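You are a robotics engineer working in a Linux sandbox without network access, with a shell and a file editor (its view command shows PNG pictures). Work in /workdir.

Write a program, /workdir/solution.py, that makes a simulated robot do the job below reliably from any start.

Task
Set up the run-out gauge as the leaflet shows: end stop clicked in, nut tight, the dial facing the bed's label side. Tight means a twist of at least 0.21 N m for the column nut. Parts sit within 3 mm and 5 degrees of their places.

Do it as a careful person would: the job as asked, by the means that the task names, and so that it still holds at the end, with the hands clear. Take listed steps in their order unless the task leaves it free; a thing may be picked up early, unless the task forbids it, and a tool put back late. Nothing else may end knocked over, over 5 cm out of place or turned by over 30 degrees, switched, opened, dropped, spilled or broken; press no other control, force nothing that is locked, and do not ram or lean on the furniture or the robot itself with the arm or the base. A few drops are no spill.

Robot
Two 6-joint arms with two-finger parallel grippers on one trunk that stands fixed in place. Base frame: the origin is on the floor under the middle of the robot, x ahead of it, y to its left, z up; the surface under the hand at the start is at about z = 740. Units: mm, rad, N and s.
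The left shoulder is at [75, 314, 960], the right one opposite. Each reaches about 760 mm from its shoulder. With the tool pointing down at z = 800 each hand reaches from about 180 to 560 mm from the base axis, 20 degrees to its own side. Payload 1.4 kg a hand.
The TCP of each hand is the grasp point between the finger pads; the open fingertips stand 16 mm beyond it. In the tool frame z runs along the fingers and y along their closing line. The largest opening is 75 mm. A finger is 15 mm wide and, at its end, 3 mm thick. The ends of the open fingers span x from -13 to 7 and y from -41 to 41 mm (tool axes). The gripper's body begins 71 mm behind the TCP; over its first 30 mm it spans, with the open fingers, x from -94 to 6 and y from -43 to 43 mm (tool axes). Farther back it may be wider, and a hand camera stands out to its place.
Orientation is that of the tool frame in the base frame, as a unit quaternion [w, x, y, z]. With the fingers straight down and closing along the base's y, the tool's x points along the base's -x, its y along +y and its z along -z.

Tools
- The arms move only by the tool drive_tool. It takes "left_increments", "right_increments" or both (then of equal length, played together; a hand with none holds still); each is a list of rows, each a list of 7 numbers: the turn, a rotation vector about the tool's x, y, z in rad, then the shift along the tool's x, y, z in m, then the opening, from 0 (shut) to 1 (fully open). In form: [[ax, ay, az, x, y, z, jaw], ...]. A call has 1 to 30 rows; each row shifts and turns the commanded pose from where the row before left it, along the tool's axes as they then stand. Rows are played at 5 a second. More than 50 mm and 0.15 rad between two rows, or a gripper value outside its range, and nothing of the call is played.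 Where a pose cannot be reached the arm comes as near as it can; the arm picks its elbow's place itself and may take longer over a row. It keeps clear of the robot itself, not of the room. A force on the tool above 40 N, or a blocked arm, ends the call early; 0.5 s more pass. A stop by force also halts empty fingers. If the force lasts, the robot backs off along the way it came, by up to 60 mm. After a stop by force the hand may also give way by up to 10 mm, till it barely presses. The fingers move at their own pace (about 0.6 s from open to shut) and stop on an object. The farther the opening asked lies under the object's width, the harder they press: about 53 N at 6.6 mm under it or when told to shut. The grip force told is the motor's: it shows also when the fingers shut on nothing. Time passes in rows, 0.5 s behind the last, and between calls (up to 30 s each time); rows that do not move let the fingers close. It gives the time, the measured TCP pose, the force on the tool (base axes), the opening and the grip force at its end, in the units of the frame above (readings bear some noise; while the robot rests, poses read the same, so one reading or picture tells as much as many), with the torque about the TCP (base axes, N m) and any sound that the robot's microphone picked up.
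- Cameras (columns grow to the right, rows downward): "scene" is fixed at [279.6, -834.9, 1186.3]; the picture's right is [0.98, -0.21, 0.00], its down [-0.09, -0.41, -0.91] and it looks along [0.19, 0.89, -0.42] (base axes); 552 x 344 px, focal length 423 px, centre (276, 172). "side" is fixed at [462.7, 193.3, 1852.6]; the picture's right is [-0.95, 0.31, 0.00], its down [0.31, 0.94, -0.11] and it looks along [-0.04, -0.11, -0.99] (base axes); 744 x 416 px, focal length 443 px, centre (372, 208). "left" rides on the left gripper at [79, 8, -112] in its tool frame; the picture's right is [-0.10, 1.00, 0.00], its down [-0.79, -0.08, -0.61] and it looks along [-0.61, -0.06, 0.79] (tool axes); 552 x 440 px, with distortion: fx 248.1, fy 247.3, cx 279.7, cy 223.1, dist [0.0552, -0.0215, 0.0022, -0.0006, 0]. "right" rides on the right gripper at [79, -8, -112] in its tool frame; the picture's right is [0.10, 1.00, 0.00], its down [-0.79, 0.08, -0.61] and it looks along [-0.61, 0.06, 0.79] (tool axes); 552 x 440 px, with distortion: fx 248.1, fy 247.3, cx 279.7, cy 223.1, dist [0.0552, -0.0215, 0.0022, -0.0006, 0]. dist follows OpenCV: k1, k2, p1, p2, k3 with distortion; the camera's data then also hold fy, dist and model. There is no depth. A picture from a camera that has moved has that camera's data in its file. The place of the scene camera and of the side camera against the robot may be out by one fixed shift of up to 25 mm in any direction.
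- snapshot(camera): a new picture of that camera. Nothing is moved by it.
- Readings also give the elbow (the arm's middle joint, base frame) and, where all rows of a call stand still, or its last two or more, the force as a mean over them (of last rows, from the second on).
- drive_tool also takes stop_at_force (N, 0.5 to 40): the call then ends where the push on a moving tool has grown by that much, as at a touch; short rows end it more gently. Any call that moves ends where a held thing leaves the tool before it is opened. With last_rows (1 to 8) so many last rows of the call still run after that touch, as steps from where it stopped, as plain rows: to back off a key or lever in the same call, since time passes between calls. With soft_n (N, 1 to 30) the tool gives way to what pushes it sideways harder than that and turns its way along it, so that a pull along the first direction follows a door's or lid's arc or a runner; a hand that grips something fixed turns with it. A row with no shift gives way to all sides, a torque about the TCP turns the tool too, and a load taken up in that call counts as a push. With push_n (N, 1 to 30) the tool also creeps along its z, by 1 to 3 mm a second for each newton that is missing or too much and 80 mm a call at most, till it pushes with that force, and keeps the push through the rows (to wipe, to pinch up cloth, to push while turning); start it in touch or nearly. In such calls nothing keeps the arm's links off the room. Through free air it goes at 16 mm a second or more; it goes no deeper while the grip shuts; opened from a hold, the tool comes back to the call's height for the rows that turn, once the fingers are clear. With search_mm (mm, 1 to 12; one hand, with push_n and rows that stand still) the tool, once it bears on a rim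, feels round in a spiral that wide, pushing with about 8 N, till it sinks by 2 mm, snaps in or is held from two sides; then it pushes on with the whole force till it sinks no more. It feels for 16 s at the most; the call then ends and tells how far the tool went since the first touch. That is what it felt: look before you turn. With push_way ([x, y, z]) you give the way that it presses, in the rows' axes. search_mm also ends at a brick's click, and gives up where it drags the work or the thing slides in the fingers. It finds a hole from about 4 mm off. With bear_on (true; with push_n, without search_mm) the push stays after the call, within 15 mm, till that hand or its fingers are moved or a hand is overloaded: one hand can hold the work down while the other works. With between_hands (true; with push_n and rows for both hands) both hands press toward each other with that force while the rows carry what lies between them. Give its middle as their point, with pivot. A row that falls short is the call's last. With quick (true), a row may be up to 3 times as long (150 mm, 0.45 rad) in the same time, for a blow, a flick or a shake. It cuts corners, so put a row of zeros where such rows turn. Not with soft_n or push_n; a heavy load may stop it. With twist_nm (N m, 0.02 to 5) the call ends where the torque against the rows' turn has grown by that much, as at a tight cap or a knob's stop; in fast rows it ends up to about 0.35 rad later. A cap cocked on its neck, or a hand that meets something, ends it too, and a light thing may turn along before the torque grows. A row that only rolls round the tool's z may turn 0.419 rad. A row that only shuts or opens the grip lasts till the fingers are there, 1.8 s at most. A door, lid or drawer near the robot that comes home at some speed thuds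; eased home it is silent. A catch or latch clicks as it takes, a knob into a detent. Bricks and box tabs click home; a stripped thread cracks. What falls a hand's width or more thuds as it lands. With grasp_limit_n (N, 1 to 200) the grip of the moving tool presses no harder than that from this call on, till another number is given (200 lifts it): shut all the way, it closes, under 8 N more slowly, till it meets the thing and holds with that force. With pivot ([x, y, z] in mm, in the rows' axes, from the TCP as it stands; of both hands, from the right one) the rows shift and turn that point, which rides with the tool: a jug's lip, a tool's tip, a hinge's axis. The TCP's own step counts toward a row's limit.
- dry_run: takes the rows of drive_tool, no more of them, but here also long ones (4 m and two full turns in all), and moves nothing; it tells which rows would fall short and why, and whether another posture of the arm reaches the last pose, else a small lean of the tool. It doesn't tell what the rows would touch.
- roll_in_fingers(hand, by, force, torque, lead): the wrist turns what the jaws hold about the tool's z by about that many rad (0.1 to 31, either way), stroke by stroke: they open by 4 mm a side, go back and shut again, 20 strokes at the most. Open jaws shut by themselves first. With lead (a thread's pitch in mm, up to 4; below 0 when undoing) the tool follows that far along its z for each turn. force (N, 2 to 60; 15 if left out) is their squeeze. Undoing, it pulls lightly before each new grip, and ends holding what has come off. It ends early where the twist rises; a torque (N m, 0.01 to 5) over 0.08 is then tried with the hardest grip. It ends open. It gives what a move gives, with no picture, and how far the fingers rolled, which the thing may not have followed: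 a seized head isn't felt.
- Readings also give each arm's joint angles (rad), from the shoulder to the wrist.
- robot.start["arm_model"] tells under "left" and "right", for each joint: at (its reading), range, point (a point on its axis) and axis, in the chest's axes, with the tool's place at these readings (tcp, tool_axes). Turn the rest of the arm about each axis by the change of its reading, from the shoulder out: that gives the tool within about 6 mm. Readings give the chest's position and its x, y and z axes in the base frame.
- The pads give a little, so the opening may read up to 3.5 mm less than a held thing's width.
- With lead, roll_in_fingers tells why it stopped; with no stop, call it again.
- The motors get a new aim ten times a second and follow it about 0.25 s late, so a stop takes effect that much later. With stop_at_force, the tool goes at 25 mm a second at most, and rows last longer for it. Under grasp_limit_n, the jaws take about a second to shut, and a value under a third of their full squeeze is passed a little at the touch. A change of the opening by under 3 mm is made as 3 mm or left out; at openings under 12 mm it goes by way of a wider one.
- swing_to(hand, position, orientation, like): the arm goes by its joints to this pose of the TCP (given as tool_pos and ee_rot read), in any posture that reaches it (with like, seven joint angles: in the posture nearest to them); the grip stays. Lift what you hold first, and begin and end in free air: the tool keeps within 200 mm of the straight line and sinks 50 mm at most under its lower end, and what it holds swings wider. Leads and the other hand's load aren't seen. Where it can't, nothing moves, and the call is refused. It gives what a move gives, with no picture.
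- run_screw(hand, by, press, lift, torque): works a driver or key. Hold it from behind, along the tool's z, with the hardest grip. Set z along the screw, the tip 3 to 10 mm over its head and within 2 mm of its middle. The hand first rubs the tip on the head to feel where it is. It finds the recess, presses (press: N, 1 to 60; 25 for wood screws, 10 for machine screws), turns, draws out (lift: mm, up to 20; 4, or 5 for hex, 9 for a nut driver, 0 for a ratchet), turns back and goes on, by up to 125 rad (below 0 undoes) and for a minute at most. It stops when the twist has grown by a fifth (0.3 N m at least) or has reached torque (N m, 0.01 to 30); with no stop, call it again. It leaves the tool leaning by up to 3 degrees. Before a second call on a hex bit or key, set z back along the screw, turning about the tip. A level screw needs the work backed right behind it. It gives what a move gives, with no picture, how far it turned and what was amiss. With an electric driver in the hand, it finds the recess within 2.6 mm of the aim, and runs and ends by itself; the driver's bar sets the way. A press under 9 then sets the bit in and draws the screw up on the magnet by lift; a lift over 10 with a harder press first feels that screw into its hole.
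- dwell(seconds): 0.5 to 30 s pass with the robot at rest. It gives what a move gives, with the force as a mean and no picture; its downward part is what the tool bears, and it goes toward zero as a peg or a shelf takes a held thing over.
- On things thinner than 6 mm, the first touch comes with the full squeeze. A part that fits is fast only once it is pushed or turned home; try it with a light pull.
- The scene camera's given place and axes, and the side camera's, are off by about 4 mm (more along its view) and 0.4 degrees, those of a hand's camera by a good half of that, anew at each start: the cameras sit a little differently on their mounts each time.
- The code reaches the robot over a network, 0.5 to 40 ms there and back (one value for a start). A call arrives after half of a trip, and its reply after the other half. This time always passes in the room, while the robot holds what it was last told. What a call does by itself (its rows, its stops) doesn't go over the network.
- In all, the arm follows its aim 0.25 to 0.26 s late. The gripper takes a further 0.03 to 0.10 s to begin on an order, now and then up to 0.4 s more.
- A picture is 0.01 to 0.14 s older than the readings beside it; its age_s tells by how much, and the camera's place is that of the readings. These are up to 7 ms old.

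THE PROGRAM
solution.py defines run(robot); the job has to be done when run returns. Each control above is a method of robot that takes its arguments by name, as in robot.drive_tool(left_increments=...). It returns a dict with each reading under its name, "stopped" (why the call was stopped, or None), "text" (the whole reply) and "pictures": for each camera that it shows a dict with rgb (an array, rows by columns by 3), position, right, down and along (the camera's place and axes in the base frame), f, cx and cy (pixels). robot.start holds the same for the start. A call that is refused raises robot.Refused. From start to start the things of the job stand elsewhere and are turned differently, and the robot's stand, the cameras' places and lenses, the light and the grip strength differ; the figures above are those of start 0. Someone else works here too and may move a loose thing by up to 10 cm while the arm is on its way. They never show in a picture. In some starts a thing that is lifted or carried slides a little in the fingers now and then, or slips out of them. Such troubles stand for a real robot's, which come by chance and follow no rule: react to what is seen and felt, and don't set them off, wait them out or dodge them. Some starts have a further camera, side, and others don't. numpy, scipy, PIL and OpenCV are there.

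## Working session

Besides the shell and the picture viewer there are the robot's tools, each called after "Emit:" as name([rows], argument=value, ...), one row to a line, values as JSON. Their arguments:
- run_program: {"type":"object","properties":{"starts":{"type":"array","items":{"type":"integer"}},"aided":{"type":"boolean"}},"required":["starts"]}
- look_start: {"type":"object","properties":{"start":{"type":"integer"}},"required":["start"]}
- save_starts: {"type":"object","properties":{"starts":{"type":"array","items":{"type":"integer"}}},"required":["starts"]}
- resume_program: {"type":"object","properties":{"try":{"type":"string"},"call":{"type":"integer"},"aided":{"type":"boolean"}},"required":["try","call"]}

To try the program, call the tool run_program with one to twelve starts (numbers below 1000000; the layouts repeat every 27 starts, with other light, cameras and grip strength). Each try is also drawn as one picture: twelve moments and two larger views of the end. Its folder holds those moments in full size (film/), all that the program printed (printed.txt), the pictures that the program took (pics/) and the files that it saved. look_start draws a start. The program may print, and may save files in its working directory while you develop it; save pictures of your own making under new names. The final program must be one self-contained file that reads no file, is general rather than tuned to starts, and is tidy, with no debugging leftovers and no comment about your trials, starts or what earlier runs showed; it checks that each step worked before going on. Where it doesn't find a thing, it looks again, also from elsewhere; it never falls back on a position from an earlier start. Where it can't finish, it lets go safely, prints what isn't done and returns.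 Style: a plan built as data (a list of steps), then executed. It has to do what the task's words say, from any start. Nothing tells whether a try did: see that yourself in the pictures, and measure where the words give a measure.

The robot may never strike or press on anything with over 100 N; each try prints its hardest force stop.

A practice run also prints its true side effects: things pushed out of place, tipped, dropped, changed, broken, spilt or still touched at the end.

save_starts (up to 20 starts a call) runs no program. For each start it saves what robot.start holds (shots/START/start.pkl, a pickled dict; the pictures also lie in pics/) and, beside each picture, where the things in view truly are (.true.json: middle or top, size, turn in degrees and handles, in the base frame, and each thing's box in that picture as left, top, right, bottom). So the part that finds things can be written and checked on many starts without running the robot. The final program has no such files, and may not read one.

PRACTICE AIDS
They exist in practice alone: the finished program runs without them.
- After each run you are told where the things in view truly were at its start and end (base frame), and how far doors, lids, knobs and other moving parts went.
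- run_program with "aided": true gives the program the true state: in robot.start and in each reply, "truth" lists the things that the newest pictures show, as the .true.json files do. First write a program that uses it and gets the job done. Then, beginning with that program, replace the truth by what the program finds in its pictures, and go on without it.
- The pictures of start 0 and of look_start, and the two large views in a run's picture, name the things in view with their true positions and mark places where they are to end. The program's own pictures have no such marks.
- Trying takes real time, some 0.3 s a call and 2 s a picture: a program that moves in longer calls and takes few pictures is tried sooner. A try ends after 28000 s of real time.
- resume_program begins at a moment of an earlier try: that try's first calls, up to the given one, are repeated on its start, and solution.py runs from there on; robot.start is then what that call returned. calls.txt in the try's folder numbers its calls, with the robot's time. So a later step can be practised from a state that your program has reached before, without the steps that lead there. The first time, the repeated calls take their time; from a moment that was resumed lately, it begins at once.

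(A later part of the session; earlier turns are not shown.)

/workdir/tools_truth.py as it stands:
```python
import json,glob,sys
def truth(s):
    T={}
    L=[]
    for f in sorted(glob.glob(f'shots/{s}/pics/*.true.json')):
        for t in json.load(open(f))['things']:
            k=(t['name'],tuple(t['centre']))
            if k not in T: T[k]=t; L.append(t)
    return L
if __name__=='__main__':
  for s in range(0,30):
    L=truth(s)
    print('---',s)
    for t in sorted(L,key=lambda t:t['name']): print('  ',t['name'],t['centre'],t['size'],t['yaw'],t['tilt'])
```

```bash
cd /workdir; python3 -c "
import cv2,numpy as np,os
for name,cam,rng in [('a','side',range(0,9)),('b','side',range(9,18)),('c','side',range(18,27))]:
    ims=[]
    for s in rng:
        im=cv2.imread(f'shots/{s}/pics/000_{cam}.png')
        im=cv2.resize(im,(660,369),interpolation=cv2.INTER_AREA)
        cv2.putText(im,str(s),(5,25),0,1,(0,255,255),2); ims.append(im)
    cv2.imwrite(f'v/m_{name}.png',np.vstack([np.hstack(ims[i:i+3]) for i in range(0,9,3)]))
ims=[]
for s in range(12):
    im=cv2.imread(f'shots/{s}/pics/000_scene.png'); print(im.shape, cv2.imread(f'shots/{s}/pics/000_side.png').shape,cv2.imread(f'shots/{s}/pics/000_left.png').shape)
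    im=cv2.resize(im,(552,344))
    cv2.putText(im,str(s),(5,25),0,1,(0,255,255),2); ims.append(im)
cv2.imwrite('v/m_s.png',np.vstack([np.hstack(ims[i:i+3]) for i in range(0,12,3)]))
"
python3 -c "
import pickle,numpy as np
np.set_printoptions(precision=2,suppress=True,linewidth=200)
for s in range(40):
    d=pickle.load(open(f'shots/{s}/start.pkl','rb'))
    P=d['pictures']
    print(s,d['left_tool_pos'],d['right_tool_pos'],d['chest position'],d['chest axes'][0],'|',P['scene']['position'],P['scene']['f'],'|',P['side']['position'] if 'side' in P else None,P['side']['f'], P['left']['f'],P['right']['f'])
"
```

```text
(344, 552, 3) (416, 744, 3) (440, 552, 3)
(344, 552, 3) (416, 744, 3) (440, 552, 3)
(344, 552, 3) (416, 744, 3) (440, 552, 3)
(344, 552, 3) (416, 744, 3) (440, 552, 3)
(344, 552, 3) (416, 744, 3) (440, 552, 3)
(344, 552, 3) (416, 744, 3) (440, 552, 3)
(344, 552, 3) (416, 744, 3) (440, 552, 3)
(344, 552, 3) (416, 744, 3) (440, 552, 3)
(344, 552, 3) (416, 744, 3) (440, 552, 3)
(344, 552, 3) (416, 744, 3) (440, 552, 3)
(344, 552, 3) (416, 744, 3) (440, 552, 3)
(344, 552, 3) (416, 744, 3) (440, 552, 3)
0 [229.7, 500.3, 990.2] [320.0, -95.3, 960.9] [0.0, 0.0, 960.0] [1.0, -0.0002, 0.0] | [ 279.6 -834.9 1186.3] 423.0 | [ 462.7  193.3 1852.6] 443.3 248.1 248.1
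1 [268.8, 454.9, 958.5] [342.6, -195.1, 959.9] [-0.1, 0.2, 960.1] [1.0, 0.0, 0.0] | [  253.9 -1078.5  1289.8] 472.6 | [ 710.8   46.6 1747.9] 571.5 248.1 248.1
2 [287.7, 426.8, 1005.8] [312.3, -239.6, 960.4] [-0.0, -0.0, 960.0] [1.0, -0.0001, 0.0] | [ 253.2 -812.1 1221.1] 402.7 | [ 660.8   69.4 1779.4] 560.1 248.1 248.1
3 [281.2, 181.8, 1017.2] [270.4, -39.1, 985.8] [0.1, 0.2, 960.1] [1.0, 0.0, 0.0] | [ 248.  -705.2 1114.5] 427.0 | [ 718.9   96.5 1695.4] 512.3 248.1 248.1
4 [227.3, 499.1, 1023.6] [290.7, -421.4, 1002.6] [0.0, 0.1, 960.1] [1.0, -0.0003, 0.0] | [  180.  -1172.6  1183. ] 472.6 | [ 326.1   46.3 1853.4] 408.4 248.1 248.1
5 [330.7, 215.0, 960.7] [268.6, -47.9, 996.0] [0.1, 0.1, 959.8] [1.0, -0.0004, 0.0] | [ 121.5 -784.1 1066.9] 472.6 | [ 218.2  173.8 1825.5] 511.1 248.1 248.1
6 [272.8, 448.9, 1003.2] [250.9, -476.5, 992.4] [-0.1, 0.1, 959.9] [1.0, -0.0001, 0.0] | [ -64.8 -750.1 1176. ] 472.6 | [ 281.8  237.3 1799.1] 451.9 248.1 248.1
7 [265.8, 461.3, 985.3] [249.0, -112.1, 1025.2] [-0.1, 0.2, 960.2] [1.0, 0.0, 0.0] | [ -38.2 -711.1 1161.9] 464.8 | [ 198.2 -180.3 1769.7] 440.5 248.1 248.1
8 [260.6, 468.6, 996.2] [264.3, -460.8, 982.6] [-0.0, -0.1, 960.0] [1.0, -0.0003, 0.0] | [ 579.5 -870.3 1180.7] 435.7 | [ 263.5  -20.1 1834.4] 405.6 248.1 248.1
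9 [336.0, 209.0, 960.0] [306.1, -130.5, 980.9] [-0.2, -0.1, 960.1] [1.0, 0.0, 0.0] | [  92.6 -726.  1128.8] 403.7 | [ 649.1  343.2 2109.4] 571.5 248.1 248.1
10 [260.4, 466.1, 984.6] [298.8, -148.1, 996.8] [-0.1, -0.0, 959.9] [1.0, -0.0004, 0.0] | [ -84.6 -977.2 1395.6] 472.6 | [ 260.9 -170.7 1763. ] 446.1 248.1 248.1
11 [259.4, 469.3, 1011.0] [315.9, -105.5, 987.2] [-0.1, -0.1, 960.0] [1.0, 0.0, 0.0] | [ 235.6 -827.6 1079. ] 442.1 | [ 164.2 -149.5 1758.9] 448.6 248.1 248.1
12 [237.7, 491.0, 960.6] [261.1, -81.1, 995.6] [0.1, 0.3, 960.1] [1.0, -0.0003, 0.0] | [ -74.  -995.5 1191.7] 472.6 | [ 302.6  385.7 1733.2] 414.9 248.1 248.1
13 [341.0, 246.8, 959.9] [283.7, -429.3, 986.2] [-0.0, -0.0, 960.0] [1.0, -0.0003, 0.0] | [ 898.5 -668.5 1274.6] 406.3 | [ 216.8 -542.2 1588.3] 555.6 248.1 248.1
14 [279.1, 438.0, 960.2] [340.8, -197.7, 960.8] [0.1, -0.1, 960.2] [1.0, 0.0, 0.0] | [  739.  -1163.5  1404.4] 472.6 | [ 284.4 -164.7 1809.9] 545.0 248.1 248.1
15 [341.4, 198.4, 960.4] [271.8, -449.6, 996.6] [-0.1, 0.2, 959.9] [1.0, 0.0, 0.0] | [ 805.7 -860.3 1143. ] 452.7 | [ 251.1 -234.4 1759.9] 356.2 248.1 248.1
16 [304.6, 138.8, 961.9] [272.4, -446.4, 959.5] [-0.0, 0.1, 959.8] [1.0, -0.0001, 0.0] | [ 536.8 -865.9 1092.8] 464.8 | [ -44.    92.7 2103.6] 571.5 248.1 248.1
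17 [257.0, 469.3, 959.2] [313.2, -114.0, 959.9] [-0.0, -0.1, 960.0] [1.0, -0.0005, 0.0] | [  30.6 -797.9 1104.5] 472.6 | [ -95.9  -20.9 2096.1] 571.5 248.1 248.1
18 [242.8, 487.1, 1008.0] [278.0, -436.9, 958.2] [-0.0, -0.0, 960.0] [1.0, -0.0001, 0.0] | [ 723.9 -842.4 1082.5] 472.6 | [ 201.  -513.2 1632. ] 375.2 248.1 248.1
19 [271.0, 452.3, 958.9] [296.3, -154.6, 1026.3] [0.0, 0.2, 960.0] [1.0, -0.0004, 0.0] | [ 241.8 -885.4 1229.2] 376.8 | [ 139.1  273.1 1776.8] 571.5 248.1 248.1
20 [244.5, 484.9, 995.5] [306.1, -124.9, 960.1] [0.1, 0.1, 960.0] [1.0, 0.0002, 0.0] | [ 151.1 -755.4 1158.2] 421.9 | [ 502.6    8.3 1808.8] 436.9 248.1 248.1
21 [315.8, 235.1, 1017.9] [265.3, -63.8, 959.6] [-0.2, 0.1, 960.1] [1.0, 0.0, 0.0] | [  35.4 -668.  1091.9] 425.9 | [ 501.3  123.5 2128.5] 571.5 248.1 248.1
22 [273.4, 449.9, 959.7] [250.3, -477.4, 959.8] [0.2, -0.1, 960.2] [1.0, -0.0004, 0.0] | [ 381.2 -945.8 1094.6] 472.6 | [ 299.    13.9 1849.8] 494.2 248.1 248.1
23 [341.4, 363.9, 961.2] [271.8, 5.8, 960.5] [0.2, 0.1, 960.0] [1.0, 0.0, 0.0] | [ 217.5 -615.  1067.4] 472.6 | [ 657.6  567.9 2024.1] 571.5 248.1 248.1
24 [258.5, 468.3, 959.6] [263.7, -457.3, 959.8] [0.1, 0.1, 960.1] [1.0, -0.0001, 0.0] | [  574.5 -1174.6  1287.4] 472.6 | [  42.1  102.1 1775.3] 521.0 248.1 248.1
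25 [251.1, 481.4, 960.7] [247.6, -112.3, 1022.2] [0.0, 0.1, 959.9] [1.0, -0.0001, 0.0] | [ 148.4 -781.9 1227.5] 411.3 | [ -944.6 -1216.5  2079.2] 571.5 248.1 248.1
26 [312.2, 116.2, 984.5] [249.5, -477.1, 995.1] [0.1, -0.2, 959.9] [1.0, -0.0004, 0.0] | [ 673.8 -843.5 1219.9] 472.6 | [ -734.5 -1072.9  1476.1] 571.5 248.1 248.1
27 [370.1, 232.6, 961.4] [317.7, -98.2, 960.8] [0.1, 0.1, 960.1] [1.0, 0.0, 0.0] | [ 257.4 -838.9 1125.5] 441.9 | [ 791.8  -43.7 1751.1] 435.0 248.1 248.1
28 [267.1, 453.5, 958.4] [339.8, -200.4, 959.9] [-0.1, -0.0, 959.9] [1.0, 0.0, 0.0] | [ 384.7 -753.9 1202.4] 416.1 | [ 175.9 -278.3 2053.5] 571.5 248.1 248.1
29 [285.4, 425.4, 1000.4] [313.7, -238.2, 1010.2] [0.0, 0.1, 959.8] [1.0, -0.0001, 0.0] | [ 208.8 -837.3 1092.2] 424.6 | [  24.  -237.1 2064.5] 571.5 248.1 248.1
30 [302.0, 256.9, 1028.6] [288.5, -419.1, 957.2] [0.1, 0.1, 959.9] [1.0, 0.0001, 0.0] | [ 357.6 -863.8 1102.7] 472.6 | [ 259.1  -99.7 1816.4] 448.3 248.1 248.1
31 [228.6, 502.5, 959.8] [267.3, -51.1, 960.2] [0.1, 0.1, 959.9] [1.0, -0.0003, 0.0] | [ 299.2 -789.4 1159.5] 429.3 | [ 221.4 -125.  2142. ] 569.8 248.1 248.1
32 [303.5, 253.2, 1028.2] [267.1, -55.6, 960.8] [-0.1, 0.2, 959.9] [1.0, 0.0, 0.0] | [  120.5 -1146.9  1106.9] 472.6 | [ 446.8  278.4 2190.1] 491.1 248.1 248.1
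33 [273.4, 450.9, 959.6] [353.3, -178.3, 959.1] [0.1, 0.0, 960.2] [1.0, -0.0001, 0.0] | [  20.5 -725.4 1172.4] 472.6 | [ 288.2  327.6 1782.5] 501.5 248.1 248.1
34 [266.7, 461.9, 1017.5] [351.3, -179.4, 959.7] [-0.1, 0.0, 959.9] [1.0, -0.0003, 0.0] | [ -242.9 -1020.3  1123. ] 472.6 | [ 425.8 -219.  2158.8] 501.0 248.1 248.1
35 [258.7, 469.2, 959.2] [263.5, -459.2, 958.8] [-0.0, -0.0, 960.0] [1.0, 0.0, 0.0] | [ 681.5 -835.6 1208.9] 418.8 | [ 267.8   38.5 1832.9] 390.9 248.1 248.1
36 [253.3, 473.5, 958.6] [321.6, -89.0, 959.9] [-0.1, -0.1, 960.0] [1.0, 0.0, 0.0] | [ -22.7 -684.4 1154.9] 420.6 | [ 301.  -109.5 1806.1] 393.0 248.1 248.1
37 [351.3, 179.5, 960.0] [304.2, -134.1, 959.6] [-0.1, -0.1, 960.0] [1.0, -0.0004, 0.0] | [  646.7 -1094.7  1326.8] 472.6 | [  78.2 -596.3 1910.2] 571.5 248.1 248.1
38 [258.0, 470.2, 960.2] [260.0, -85.1, 1010.2] [-0.1, -0.0, 959.9] [1.0, 0.0, 0.0] | [ 103.7 -769.2 1117.4] 433.4 | [ 541.3  -65.6 1808.5] 472.5 248.1 248.1
39 [238.6, 490.2, 1002.0] [317.8, -99.6, 961.0] [-0.1, 0.0, 960.0] [1.0, 0.0, 0.0] | [-448.2 -652.5 1347. ] 472.6 | [ 492.7   88.3 1793.7] 430.2 248.1 248.1
```

View /workdir/v/m_a.png

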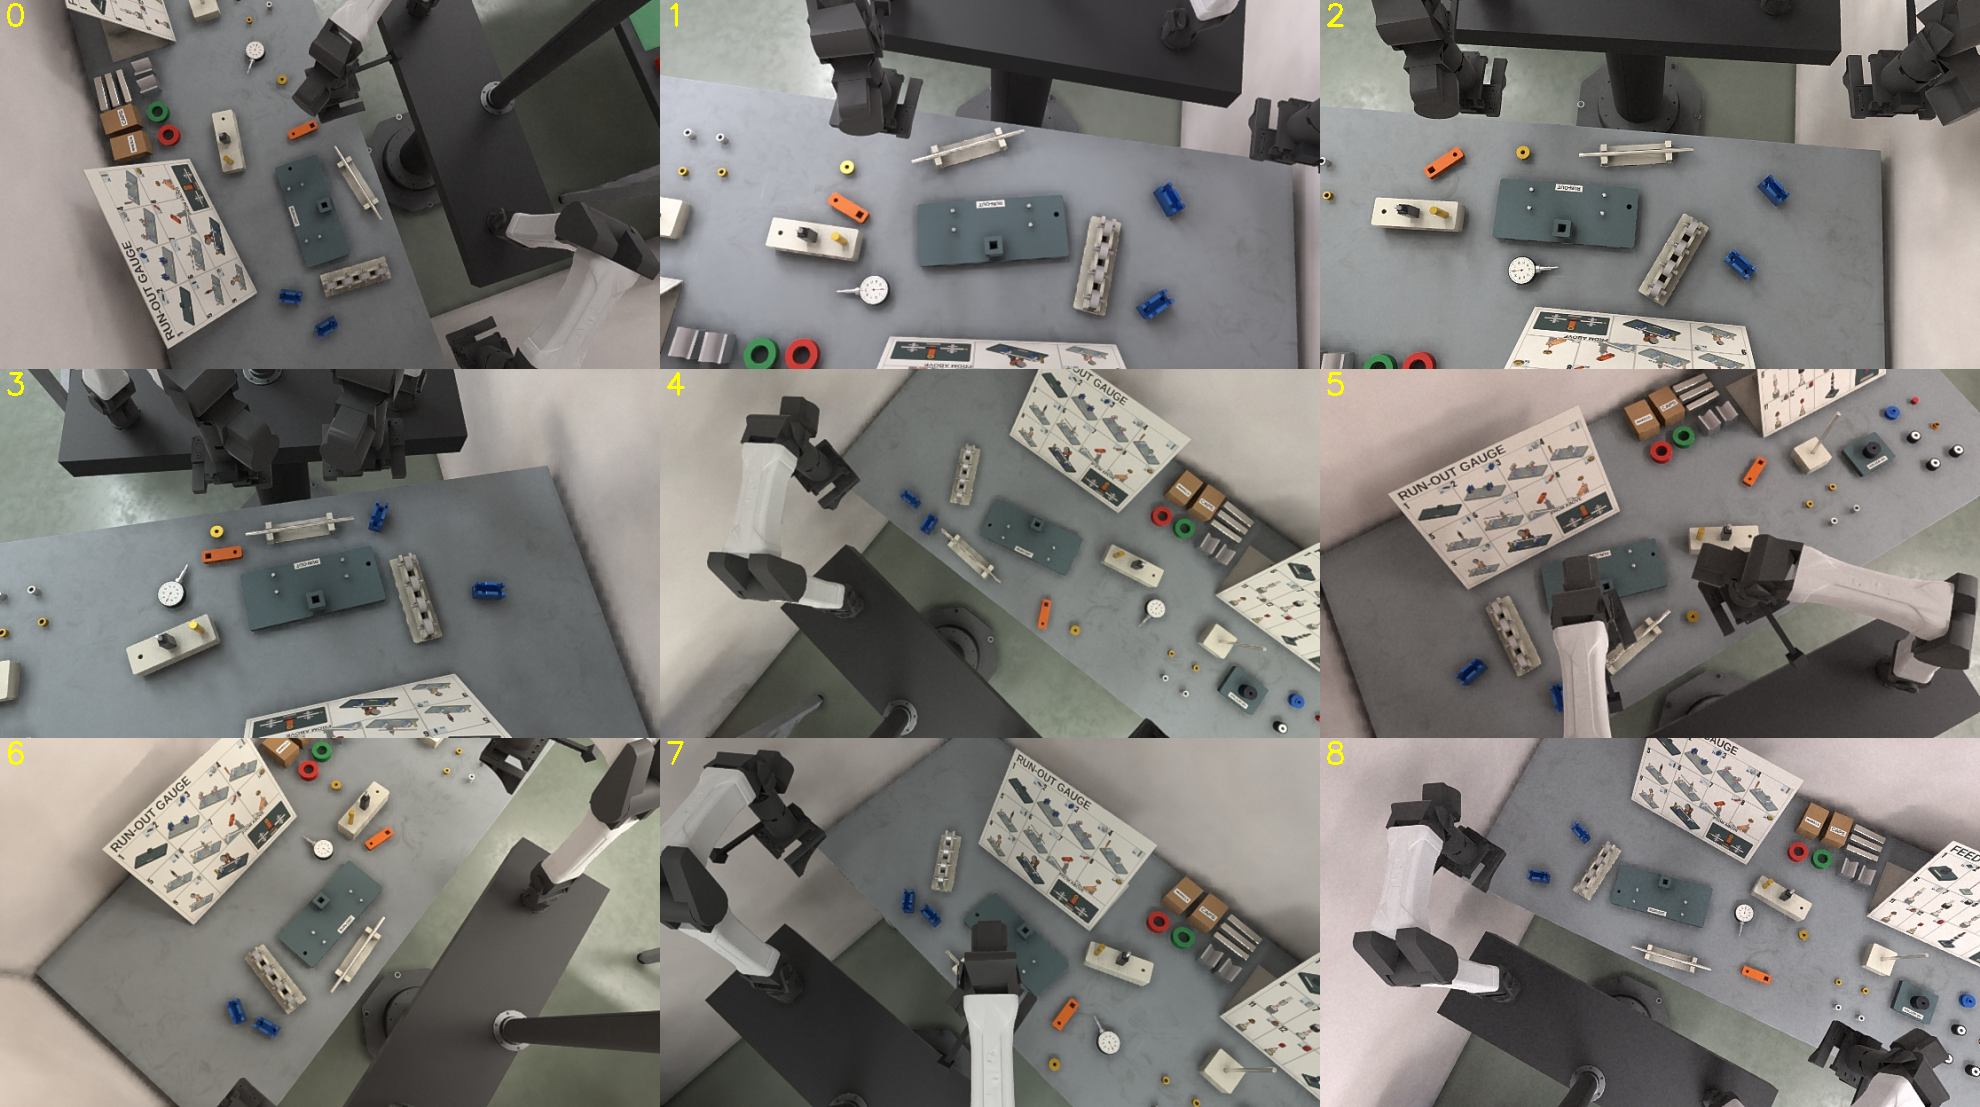

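View /workdir/v/m_s.png

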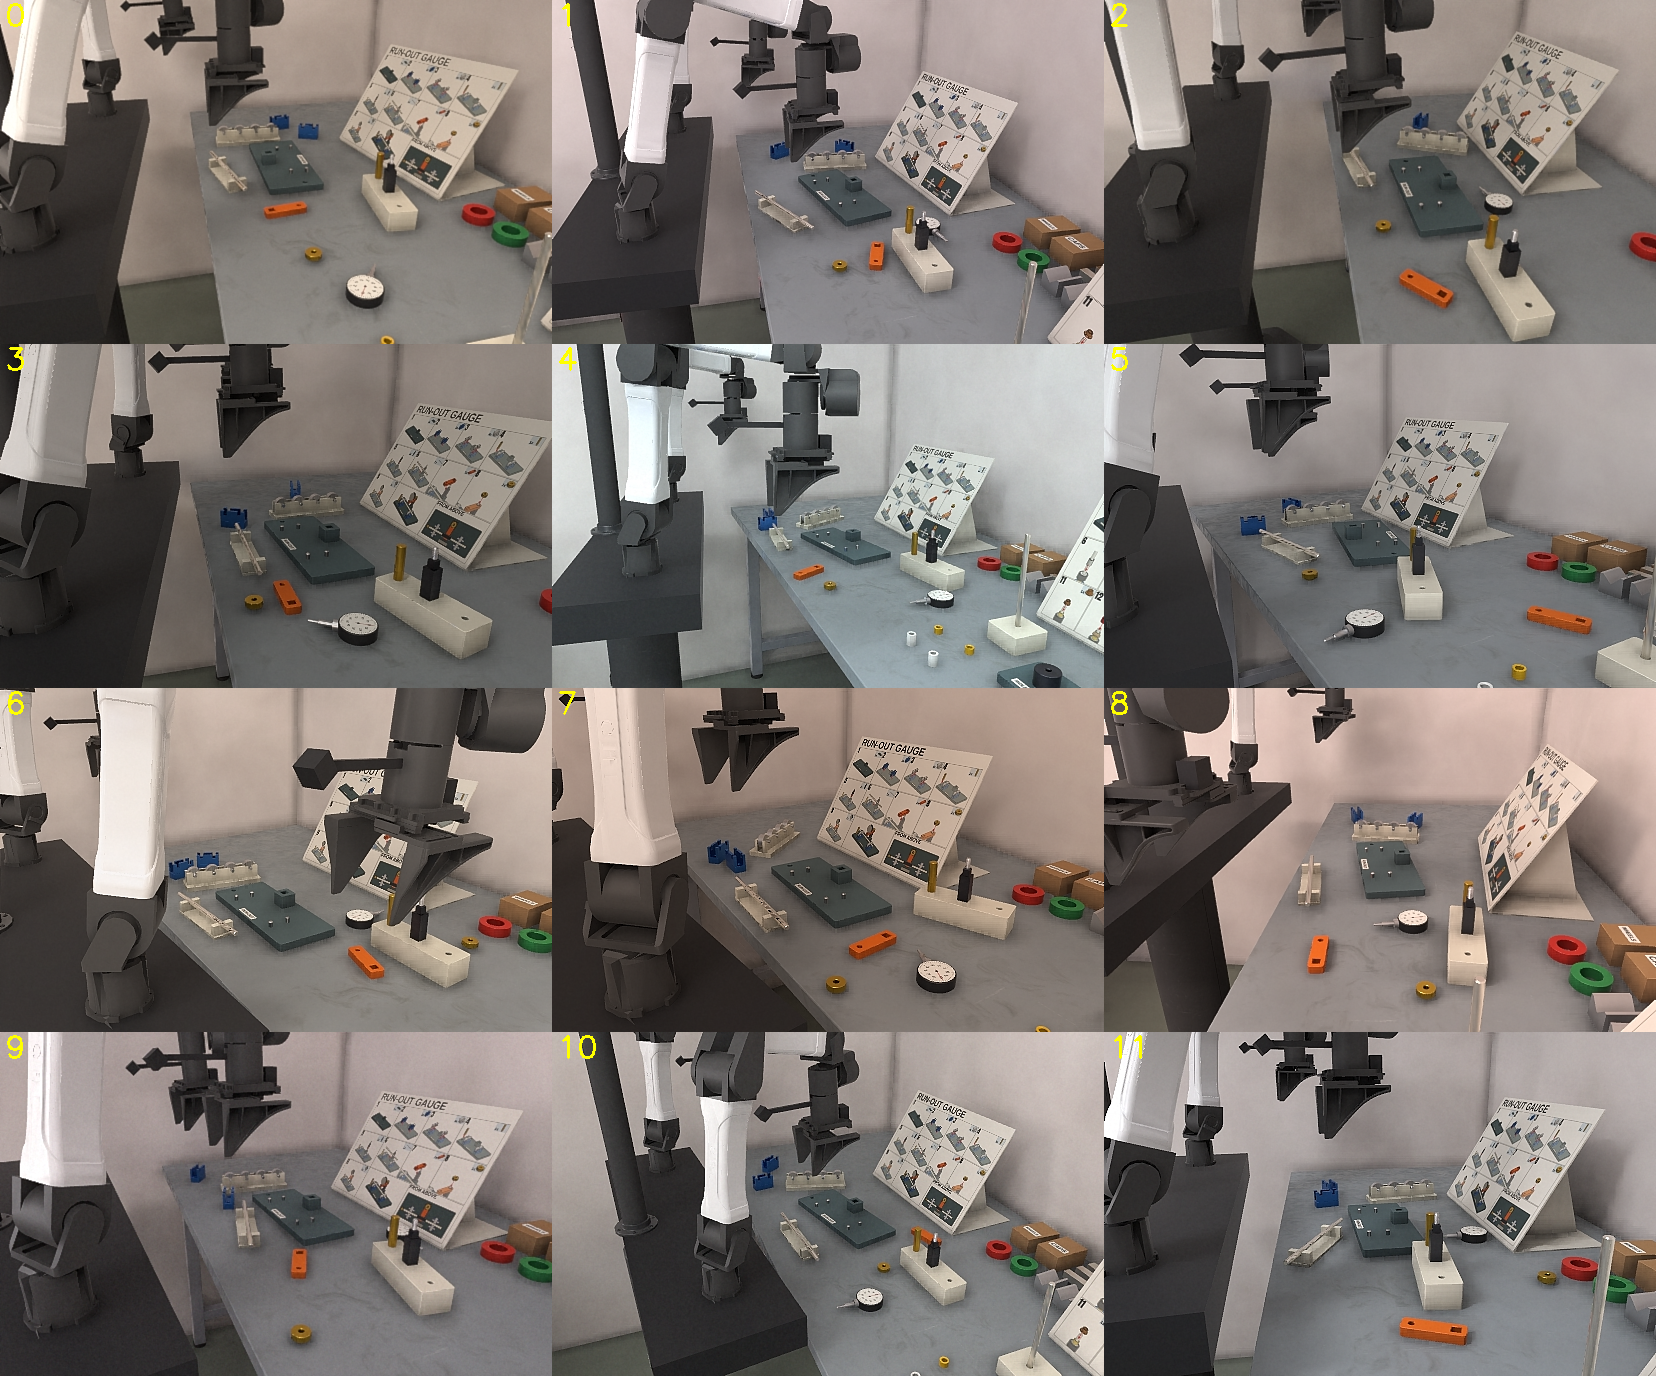

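```bash
cd /workdir; python3 -c "
from tools_truth import truth
for s in range(0,40):
    L=truth(s)
    def g(n): return [t for t in L if t['name']==n]
    def f(n): return ' '.join('(%4d,%4d,%4d)'%(t['centre'][0],t['centre'][1],t['yaw']) for t in g(n)) or '(      --      )'
    r=g('steel roller')
    import numpy as np
    c=np.mean([t['centre'] for t in r],0) if r else [0,0]
    print('%2d'%s,'bed',f('gauge bed'),'bar',f('test bar'),'col',f('square column'),'stop',f('brass end stop'),'arm',f('dial arm'),'nut',f('column nut'),'dial',f('small dial indicator'),'rol (%d,%d,%d)'%(c[0],c[1],r[0]['yaw'] if r else 0),len(r),'st',f('roller stand'))
"; python3 -c "
import json,glob,collections
c=collections.Counter()
for f in glob.glob('/workdir/shots/*/pics/*.true.json'):
    d=json.load(open(f))
    for k in d: c['KEY '+k]+=1
    for t in d['things']:
        c[(t['name'],tuple(t['size']),tuple(t.keys()),tuple(t['foot_top_z']))]+=1
for k,v in c.items(): print(k,v)
"
```

```text
 0 bed ( 497, 118,  91) bar ( 355,  86, -76) col ( 660,-135, -96) stop ( 666, -73, -96) arm ( 453,-106,  96) nut ( 465,-266,  81) dial ( 526,-355, 144) rol (441,326,-92) 4 st ( 622, 320,-115) ( 556, 424, 101)
 1 bed ( 492,  10, -75) bar ( 331, -70, -62) col ( 576,-323, -87) stop ( 574,-261, -87) arm ( 501,-282, -20) nut ( 418,-306,  24) dial ( 653,-210,  13) rol (519,222,-93) 4 st ( 367, 344, 126) ( 575, 335,-137)
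 2 bed ( 507,-101, -91) bar ( 371,  34, -83) col ( 531,-400, -90) stop ( 531,-338, -90) arm ( 416,-372,-140) nut ( 383,-207,   2) dial ( 626,-157,-171) rol (587,125,-117) 4 st ( 591, 257, 142) ( 434, 323, -45)
 3 bed ( 443,  79, -81) bar ( 306,  61, -85) col ( 546,-205, -70) stop ( 525,-146, -70) arm ( 354,-113,-175) nut ( 300,-125,  82) dial ( 416,-209,-116) rol (480,293,-81) 4 st ( 481, 448,  -8) ( 293, 236,-113)
 4 bed ( 553,  86, -72) bar ( 383, 175, -88) col ( 696,-190, -73) stop ( 678,-131, -73) arm ( 413,-101, -58) nut ( 442,-199,-163) dial ( 631,-327, -89) rol (553,367,-57) 4 st ( 365, 334, -77) ( 379, 433,   5)
 5 bed ( 531, 152,  79) bar ( 350, 162, -74) col ( 487,-151,-113) stop ( 511, -94,-113) arm ( 624,-321,-148) nut ( 350,   1,  90) dial ( 344,-226, -70) rol (491,401,-85) 4 st ( 313, 351, -97) ( 450, 513,  19)
 6 bed ( 458, -13, -96) bar ( 335,  40, -90) col ( 557,-309, -93) stop ( 560,-247, -93) arm ( 475,-269, 162) nut ( 673,-337,  20) dial ( 605,-150,  90) rol (473,214,-105) 4 st ( 499, 334,  59) ( 414, 320,  97)
 7 bed ( 504, -32,-100) bar ( 352, -23, -98) col ( 621,-281, -73) stop ( 603,-222, -73) arm ( 430,-247, -92) nut ( 314,-293, 163) dial ( 448,-350, 152) rol (582,277,-59) 4 st ( 422, 200, 173) ( 418, 276, -54)
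 8 bed ( 494,  68, -78) bar ( 339, -43, -78) col ( 651,-253, -93) stop ( 655,-191, -93) arm ( 413,-288,-173) nut ( 586,-363, -84) dial ( 541,-182, -76) rol (474,281,-94) 4 st ( 370, 426,  21) ( 553, 383, -20)
 9 bed ( 552,  40, -94) bar ( 412,  23,-110) col ( 565,-299,-106) stop ( 582,-239,-106) arm ( 434,-162, -33) nut ( 334,-333,  41) dial ( 682,-179,  -7) rol (551,285,-102) 4 st ( 433, 434, 142) ( 436, 189, 156)
10 bed ( 471,   3, -83) bar ( 312, -52, -92) col ( 510,-325, -92) stop ( 513,-263, -92) arm ( 608,-181,-172) nut ( 437,-248,  75) dial ( 327,-328, -97) rol (492,228,-113) 4 st ( 343, 291, -88) ( 413, 413, 122)
11 bed ( 452,  56, -94) bar ( 302, -23,-121) col ( 473,-209,-101) stop ( 485,-148,-101) arm ( 420,-349,-118) nut ( 652,-247,-120) dial ( 598, -36, -95) rol (560,284,-87) 4 st ( 355, 271, -82) ( 376, 364,  12)
12 bed ( 552, 131, -76) bar ( 417,  82, -77) col ( 606,-167, -63) stop ( 578,-111, -63) arm ( 394,-254,-174) nut ( 473,-311, -78) dial ( 433,-100, -75) rol (517,356,-83) 4 st ( 363, 336, -25) ( 391, 448, 135)
13 bed ( 482, 115, -85) bar ( 322,  86, -94) col ( 442,-164, -97) stop ( 449,-103, -97) arm ( 688,-244,-144) nut ( 531,-179,-105) dial ( 332,-192, 158) rol (469,340,-90) 4 st ( 303, 260, -29) ( 259, 398,  82)
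14 bed ( 535, -55,-124) bar ( 340,-119, -86) col ( 621,-383,-103) stop ( 634,-322,-103) arm ( 533,-310,  19) nut ( 444,-244, -89) dial ( 476,-414,-111) rol (550,148,-94) 4 st ( 580, 251, -61) ( 353, 186,  92)
15 bed ( 478,  41, -84) bar ( 342,  43,-104) col ( 628,-285, -85) stop ( 623,-223, -85) arm ( 732,-283,-174) nut ( 352,-116, -85) dial ( 524,-187,-176) rol (528,261,-88) 4 st ( 380, 262, 101) ( 688, 301,  76)
16 bed ( 444,  53,-105) bar ( 281,  17, -86) col ( 563,-232,-104) stop ( 578,-172,-104) arm ( 337,-193,  20) nut ( 391,-362,  41) dial ( 451,-197, 173) rol (436,324,-124) 4 st ( 357, 464,-107) ( 301, 185, 152)
17 bed ( 446, -41, -96) bar ( 331, -25, -96) col ( 479,-322, -89) stop ( 477,-260, -89) arm ( 601,  12,-179) nut ( 258,-271,  51) dial ( 595,-359,-163) rol (405,216,-86) 4 st ( 593, 217,   8) ( 468, 306, 168)
18 bed ( 484,  40, -68) bar ( 313,   9, -96) col ( 580,-216, -88) stop ( 577,-154, -88) arm ( 668,-209, 146) nut ( 325,-156,-110) dial ( 466,-248,-140) rol (519,321,-88) 4 st ( 351, 255,-123) ( 351, 332,  80)
19 bed ( 435,  -2, -79) bar ( 294, -22, -86) col ( 456,-315,-121) stop ( 488,-262,-121) arm ( 238,-209,  -7) nut ( 263,-370,-176) dial ( 330,-431, -27) rol (469,227,-87) 4 st ( 283, 239, -16) ( 467, 349, 118)
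20 bed ( 477,  39, -82) bar ( 350,  80, -96) col ( 557,-231,-102) stop ( 570,-170,-102) arm ( 360,-308, 120) nut ( 636, -88,   7) dial ( 371,-203,  47) rol (556,322,-65) 4 st ( 379, 280, 119) ( 380, 410,  43)
21 bed ( 490, 128, -83) bar ( 350, 147, -96) col ( 608,-116, -86) stop ( 603, -54, -86) arm ( 351, -70, -75) nut ( 520,-144,-150) dial ( 323,-228,  34) rol (471,337,-89) 4 st ( 302, 354,  27) ( 435, 458, -31)
22 bed ( 517, -33, -88) bar ( 389,  -5, -91) col ( 657,-327,-109) stop ( 678,-268,-109) arm ( 399,-270,-122) nut ( 516,-340,  88) dial ( 553,-254,  72) rol (543,232,-93) 4 st ( 394, 308,-170) ( 503, 365, -64)
23 bed ( 378, 225,  80) bar ( 209, 252, -95) col ( 523, -89, -82) stop ( 515, -28, -82) arm ( 327, -75, -33) nut ( 269,   5, 121) dial ( 471, -55, 167) rol (346,445,-87) 4 st ( 302, 537,  69) ( 209, 509,-156)
24 bed ( 518,  18,-107) bar ( 353,  67, -92) col ( 616,-297, -76) stop ( 601,-237, -76) arm ( 340,-279, -24) nut ( 412,-184,   3) dial ( 499,-376, 141) rol (467,246,-83) 4 st ( 377, 327, 128) ( 511, 367, 170)
25 bed ( 478,  58,-107) bar ( 332,  84,-101) col ( 563,-224, -91) stop ( 564,-162, -91) arm ( 278,-323, -90) nut ( 349,-172,  17) dial ( 431,-197, 152) rol (511,283,-115) 4 st ( 363, 342, 163) ( 297, 349,-151)
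26 bed ( 426, -19,-105) bar ( 263,  15, -85) col ( 557,-265, -97) stop ( 564,-204, -97) arm ( 436,-279,-154) nut ( 353,-245,  -7) dial ( 336,-340, -21) rol (488,187,-94) 4 st ( 480, 316,-151) ( 395, 272, 113)
27 bed ( 497, 118,  91) bar ( 355,  86, -76) col ( 660,-134, -96) stop ( 666, -73, -96) arm ( 453,-106,  96) nut ( 465,-266,  81) dial ( 526,-354, 144) rol (441,326,-92) 4 st ( 622, 320,-115) ( 556, 425, 101)
28 bed ( 492,  10, -75) bar ( 331, -70, -62) col ( 576,-323, -87) stop ( 574,-261, -87) arm ( 501,-282, -20) nut ( 418,-306,  24) dial ( 653,-210,  13) rol (519,222,-93) 4 st ( 367, 344, 126) ( 575, 335,-137)
29 bed ( 507,-101, -91) bar ( 371,  34, -83) col ( 531,-400, -90) stop ( 531,-338, -90) arm ( 416,-372,-140) nut ( 383,-207,   2) dial ( 626,-157,-171) rol (587,125,-117) 4 st ( 591, 257, 142) ( 434, 323, -45)
30 bed ( 443,  79, -81) bar ( 306,  61, -85) col ( 546,-205, -70) stop ( 525,-146, -70) arm ( 354,-113,-175) nut ( 300,-125,  82) dial ( 416,-209,-116) rol (480,293,-81) 4 st ( 481, 448,  -8) ( 293, 236,-113)
31 bed ( 553,  86, -72) bar ( 383, 175, -88) col ( 696,-190, -73) stop ( 678,-131, -73) arm ( 413,-101, -58) nut ( 442,-199,-163) dial ( 631,-327, -89) rol (553,367,-57) 4 st ( 365, 334, -77) ( 379, 433,   5)
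32 bed ( 531, 152,  79) bar ( 350, 162, -74) col ( 487,-151,-113) stop ( 511, -94,-113) arm ( 625,-320,-148) nut ( 350,   2,  90) dial ( 344,-225, -70) rol (491,401,-85) 4 st ( 313, 351, -97) ( 450, 514,  19)
33 bed ( 458, -13, -96) bar ( 335,  40, -90) col ( 557,-309, -93) stop ( 560,-247, -93) arm ( 475,-269, 162) nut ( 673,-337,  20) dial ( 605,-150,  90) rol (473,214,-105) 4 st ( 499, 334,  59) ( 414, 320,  97)
34 bed ( 504, -32,-100) bar ( 352, -23, -98) col ( 620,-281, -73) stop ( 603,-222, -73) arm ( 430,-248, -92) nut ( 314,-294, 163) dial ( 448,-350, 152) rol (582,277,-59) 4 st ( 422, 200, 173) ( 418, 276, -54)
35 bed ( 494,  68, -77) bar ( 339, -43, -78) col ( 651,-253, -93) stop ( 655,-191, -93) arm ( 413,-288,-173) nut ( 586,-363, -84) dial ( 541,-182, -76) rol (474,281,-94) 4 st ( 370, 426,  21) ( 553, 384, -20)
36 bed ( 552,  40, -94) bar ( 412,  23,-110) col ( 565,-299,-106) stop ( 582,-239,-106) arm ( 434,-162, -33) nut ( 334,-333,  41) dial ( 682,-179,  -7) rol (551,285,-102) 4 st ( 433, 434, 142) ( 436, 189, 156)
37 bed ( 471,   3, -83) bar ( 312, -52, -92) col ( 510,-325, -92) stop ( 513,-263, -92) arm ( 608,-181,-172) nut ( 437,-248,  75) dial ( 327,-328, -97) rol (492,228,-113) 4 st ( 343, 291, -88) ( 413, 413, 122)
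38 bed ( 452,  56, -94) bar ( 302, -23,-121) col ( 473,-209,-101) stop ( 485,-148,-101) arm ( 420,-349,-118) nut ( 652,-247,-120) dial ( 598, -36, -95) rol (560,284,-87) 4 st ( 355, 271, -82) ( 376, 364,  12)
39 bed ( 552, 131, -76) bar ( 416,  82, -77) col ( 606,-167, -63) stop ( 578,-111, -63) arm ( 394,-253,-174) nut ( 473,-311, -78) dial ( 433,-100, -75) rol (517,356,-83) 4 st ( 363, 337, -25) ( 391, 448, 135)
KEY time_s 160
KEY things 160
('gauge bed', (290.0, 124.0, 46.0), ('name', 'centre', 'size', 'yaw', 'tilt', 'foot_top_z', 'box'), (740.0, 786.0)) 160
('roller stand', (27.0, 58.0, 41.0), ('name', 'centre', 'size', 'yaw', 'tilt', 'foot_top_z', 'box'), (740.0, 781.0)) 271
('steel roller', (40.0, 32.0, 32.0), ('name', 'centre', 'size', 'yaw', 'tilt', 'foot_top_z', 'box'), (759.0, 791.0)) 511
('square column', (19.0, 19.0, 106.0), ('name', 'centre', 'size', 'yaw', 'tilt', 'foot_top_z', 'box'), (755.0, 861.0)) 115
('test bar', (240.0, 9.0, 9.0), ('name', 'centre', 'size', 'yaw', 'tilt', 'foot_top_z', 'box'), (760.0, 769.0)) 152
('dial arm', (26.0, 86.0, 14.0), ('name', 'centre', 'size', 'yaw', 'tilt', 'foot_top_z', 'box'), (740.0, 754.0)) 133
('small dial indicator', (55.0, 18.0, 99.0), ('name', 'centre', 'size', 'yaw', 'tilt', 'foot_top_z', 'box'), (740.0, 758.0)) 137
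('brass end stop', (15.0, 15.0, 70.0), ('name', 'centre', 'size', 'yaw', 'tilt', 'foot_top_z', 'box'), (770.0, 840.0)) 116
('column nut', (28.0, 28.0, 14.0), ('name', 'centre', 'size', 'yaw', 'tilt', 'foot_top_z', 'box'), (740.0, 754.0)) 126
('nylon bar rest', (156.0, 44.0, 26.0), ('name', 'centre', 'size', 'yaw', 'tilt', 'foot_top_z', 'box'), (740.0, 766.0)) 122
('nylon roller holder', (60.0, 184.0, 41.0), ('name', 'centre', 'size', 'yaw', 'tilt', 'foot_top_z', 'box'), (740.0, 781.0)) 100
('nylon gauge holder', (168.0, 56.0, 42.0), ('name', 'centre', 'size', 'yaw', 'tilt', 'foot_top_z', 'box'), (740.0, 782.0)) 91
('square column', (19.0, 19.0, 106.0), ('name', 'centre', 'size', 'yaw', 'tilt', 'foot_top_z'), (755.0, 861.0)) 45
('brass end stop', (15.0, 15.0, 70.0), ('name', 'centre', 'size', 'yaw', 'tilt', 'foot_top_z'), (770.0, 840.0)) 44
('steel roller', (40.0, 32.0, 32.0), ('name', 'centre', 'size', 'yaw', 'tilt', 'foot_top_z'), (759.0, 791.0)) 129
('roller stand', (27.0, 58.0, 41.0), ('name', 'centre', 'size', 'yaw', 'tilt', 'foot_top_z'), (740.0, 781.0)) 49
('dial arm', (26.0, 86.0, 14.0), ('name', 'centre', 'size', 'yaw', 'tilt', 'foot_top_z'), (740.0, 754.0)) 27
('column nut', (28.0, 28.0, 14.0), ('name', 'centre', 'size', 'yaw', 'tilt', 'foot_top_z'), (740.0, 754.0)) 34
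('test bar', (240.0, 9.0, 9.0), ('name', 'centre', 'size', 'yaw', 'tilt', 'foot_top_z'), (760.0, 769.0)) 8
('nylon gauge holder', (168.0, 56.0, 42.0), ('name', 'centre', 'size', 'yaw', 'tilt', 'foot_top_z'), (740.0, 782.0)) 13
('long spacer', (16.0, 16.0, 22.0), ('name', 'centre', 'size', 'yaw', 'tilt', 'foot_top_z', 'box'), (740.0, 762.0)) 33
('short spacer', (16.0, 16.0, 12.0), ('name', 'centre', 'size', 'yaw', 'tilt', 'foot_top_z', 'box'), (740.0, 752.0)) 22
('long spacer', (16.0, 16.0, 22.0), ('name', 'centre', 'size', 'yaw', 'tilt', 'foot_top_z'), (740.0, 762.0)) 51
('short spacer', (16.0, 16.0, 12.0), ('name', 'centre', 'size', 'yaw', 'tilt', 'foot_top_z'), (740.0, 752.0)) 22
('small dial indicator', (55.0, 18.0, 99.0), ('name', 'centre', 'size', 'yaw', 'tilt', 'foot_top_z'), (740.0, 758.0)) 23
('nylon bar rest', (156.0, 44.0, 26.0), ('name', 'centre', 'size', 'yaw', 'tilt', 'foot_top_z'), (740.0, 766.0)) 6
('nylon roller holder', (60.0, 184.0, 41.0), ('name', 'centre', 'size', 'yaw', 'tilt', 'foot_top_z'), (740.0, 781.0)) 4
```

Emit:
look_start(start=1)

```text
time: 0.0
left_tool_pos: [268.8, 454.9, 958.5]
left_ee_rot: [-0.002, 0.0, 1.0, 0.004]
left_contact_force: [0.2, -0.7, -0.3]
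left_torque: [0.04, 0.0, 0.01]
left_grip_width: 74.9
left_finger_force: 0.1
left_joint angles: [-0.545, 0.094, 0.0, 1.813, 1.234, 1.581, -0.545]
left_elbow: [98.0, 323.0, 1223.0]
right_tool_pos: [342.6, -195.1, 959.9]
right_ee_rot: [-0.003, 0.0, 1.0, 0.001]
right_contact_force: [-1.4, -0.8, -0.9]
right_torque: [-0.02, 0.0, 0.02]
right_grip_width: 74.9
right_finger_force: 0.1
right_joint angles: [0.309, 0.278, 0.0, 1.59, 1.279, 1.567, 0.309]
right_elbow: [147.9, -271.9, 1214.0]
chest position: [-0.1, 0.2, 960.1]
chest axes: [[1.0, 0.0, 0.0], [0.0, 1.0, 0.0], [0.0, 0.0, 1.0]]
pictures: runs/003_start1/pics/000_scene.png, runs/003_start1/pics/000_right.png, runs/003_start1/pics/000_left.png, runs/003_start1/pics/000_side.png
```

View /workdir/runs/003_start1/pics/000_side.png

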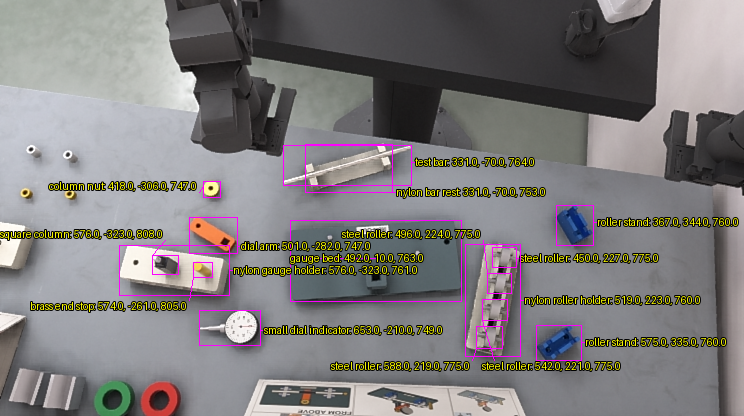

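```bash
cd /workdir; python3 -c "
import json,numpy as np
def ray(c,u,v):
    d=np.array(c['along'])+np.array(c['right'])*(u-c['cx'])/c['f']+np.array(c['down'])*(v-c['cy'])/c['f']; return np.array(c['position']),d/np.linalg.norm(d)
a=json.load(open('shots/0/pics/000_side.json')); b=json.load(open('shots/0/pics/000_scene.json'))
def tri(r1,r2):
    A=sum(np.eye(3)-np.outer(d,d) for p,d in (r1,r2)); B=sum((np.eye(3)-np.outer(d,d))@p for p,d in (r1,r2)); return np.linalg.solve(A,B)
for p,q in [((235,477),(1296,176)),((535,449),(1100,497)),((722,825),(850,347)),((475,980),(978,111))]:
    print(tri(ray(a,p[0]/2.5,p[1]/2.5),ray(b,q[0]/2.5,q[1]/2.5)))
"
cat > solution.py <<'E'
import numpy as np, pickle, os, time
from scipy.spatial.transform import Rotation as Rot
np.set_printoptions(precision=2,suppress=True,linewidth=200)
def q2R(q): return Rot.from_quat([q[1],q[2],q[3],q[0]]).as_matrix()
def R2q(R):
    q=Rot.from_matrix(R).as_quat(); return [float(q[3]),float(q[0]),float(q[1]),float(q[2])]
DOWN=np.diag([-1.,1,-1])
def Rz(a): return Rot.from_euler('z',a,degrees=True).as_matrix()
def Ry(a): return Rot.from_euler('y',a,degrees=True).as_matrix()
def run(robot):
    print(os.getcwd(), os.listdir('.'), os.cpu_count())
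    print(dir(robot))
    st=robot.start
    print(st.keys()); print(st.get('truth'))
    log=[]
    cmd={h:(np.array(st[h+'_tool_pos']),q2R(st[h+'_ee_rot'])) for h in ('left','right')}
    def move(h,p,R,jaw=1,**kw):
        p0,R0=cmd[h]; p=np.array(p,float)
        rv=Rot.from_matrix(R0.T@R).as_rotvec()
        n=int(max(1,np.ceil(np.linalg.norm(p-p0)/30),np.ceil(np.linalg.norm(rv)/0.12)))
        rows=[];Rk=R0
        for k in range(n):
            rows.append([*(rv/n),*(Rk.T@(p-p0)/n/1000),jaw]); Rk=Rk@Rot.from_rotvec(rv/n).as_matrix()
        t=time.time()
        r=robot.drive_tool(**{h+'_increments':[[float(x) for x in w] for w in rows]},**kw)
        cmd[h]=(p,R)
        print('move',h,p,'err',np.array(r[h+'_tool_pos'])-p,np.degrees(Rot.from_matrix(q2R(r[h+'_ee_rot'])@R.T).as_rotvec()),r['stopped'],r[h+'_contact_force'],list(r['pictures']) if 'pictures' in r else None,'real',round(time.time()-t,2),'sim',r['time'])
        return r
    def snap(c):
        t=time.time(); r=robot.snapshot(camera=c); log.append(r); print('snap',time.time()-t,r['time']); return r
    r=move('right',[330,-95,1000],DOWN); print(r['text']); print(r.keys())
    r=snap('right'); print(r['text']); print(r.keys()); print(r.get('truth'))
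    move('right',[330,-300,1000],DOWN)
    move('left',[400,300,1000],DOWN); snap('left')
    # look at the leaflet
    R=Ry(-15)@DOWN
    for p in ([600,250,1020],[660,300,960],[660,200,960],[660,100,960],[630,100,880],[630,200,880],[630,300,880]):
        move('left',p,R); snap('left')
    for i in range(3):
        r=robot.drive_tool(left_increments=[[0,0,0,0,0,0,1]]); print(r['left_tool_pos'],r['left_ee_rot'],r['time'])
    print(robot.dry_run(left_increments=[[0,0,0,-0.3,0,0,1]]))
    pickle.dump(log,open('log.pkl','wb'))
E
```

```text
[ 930.27925196  -95.84455699 1016.72066381]
[ 784.71087101 -121.09804105  754.18921138]
[710.683386   292.65815944 749.63248055]
[ 855.11821794  317.98165577 1014.38239727]
```

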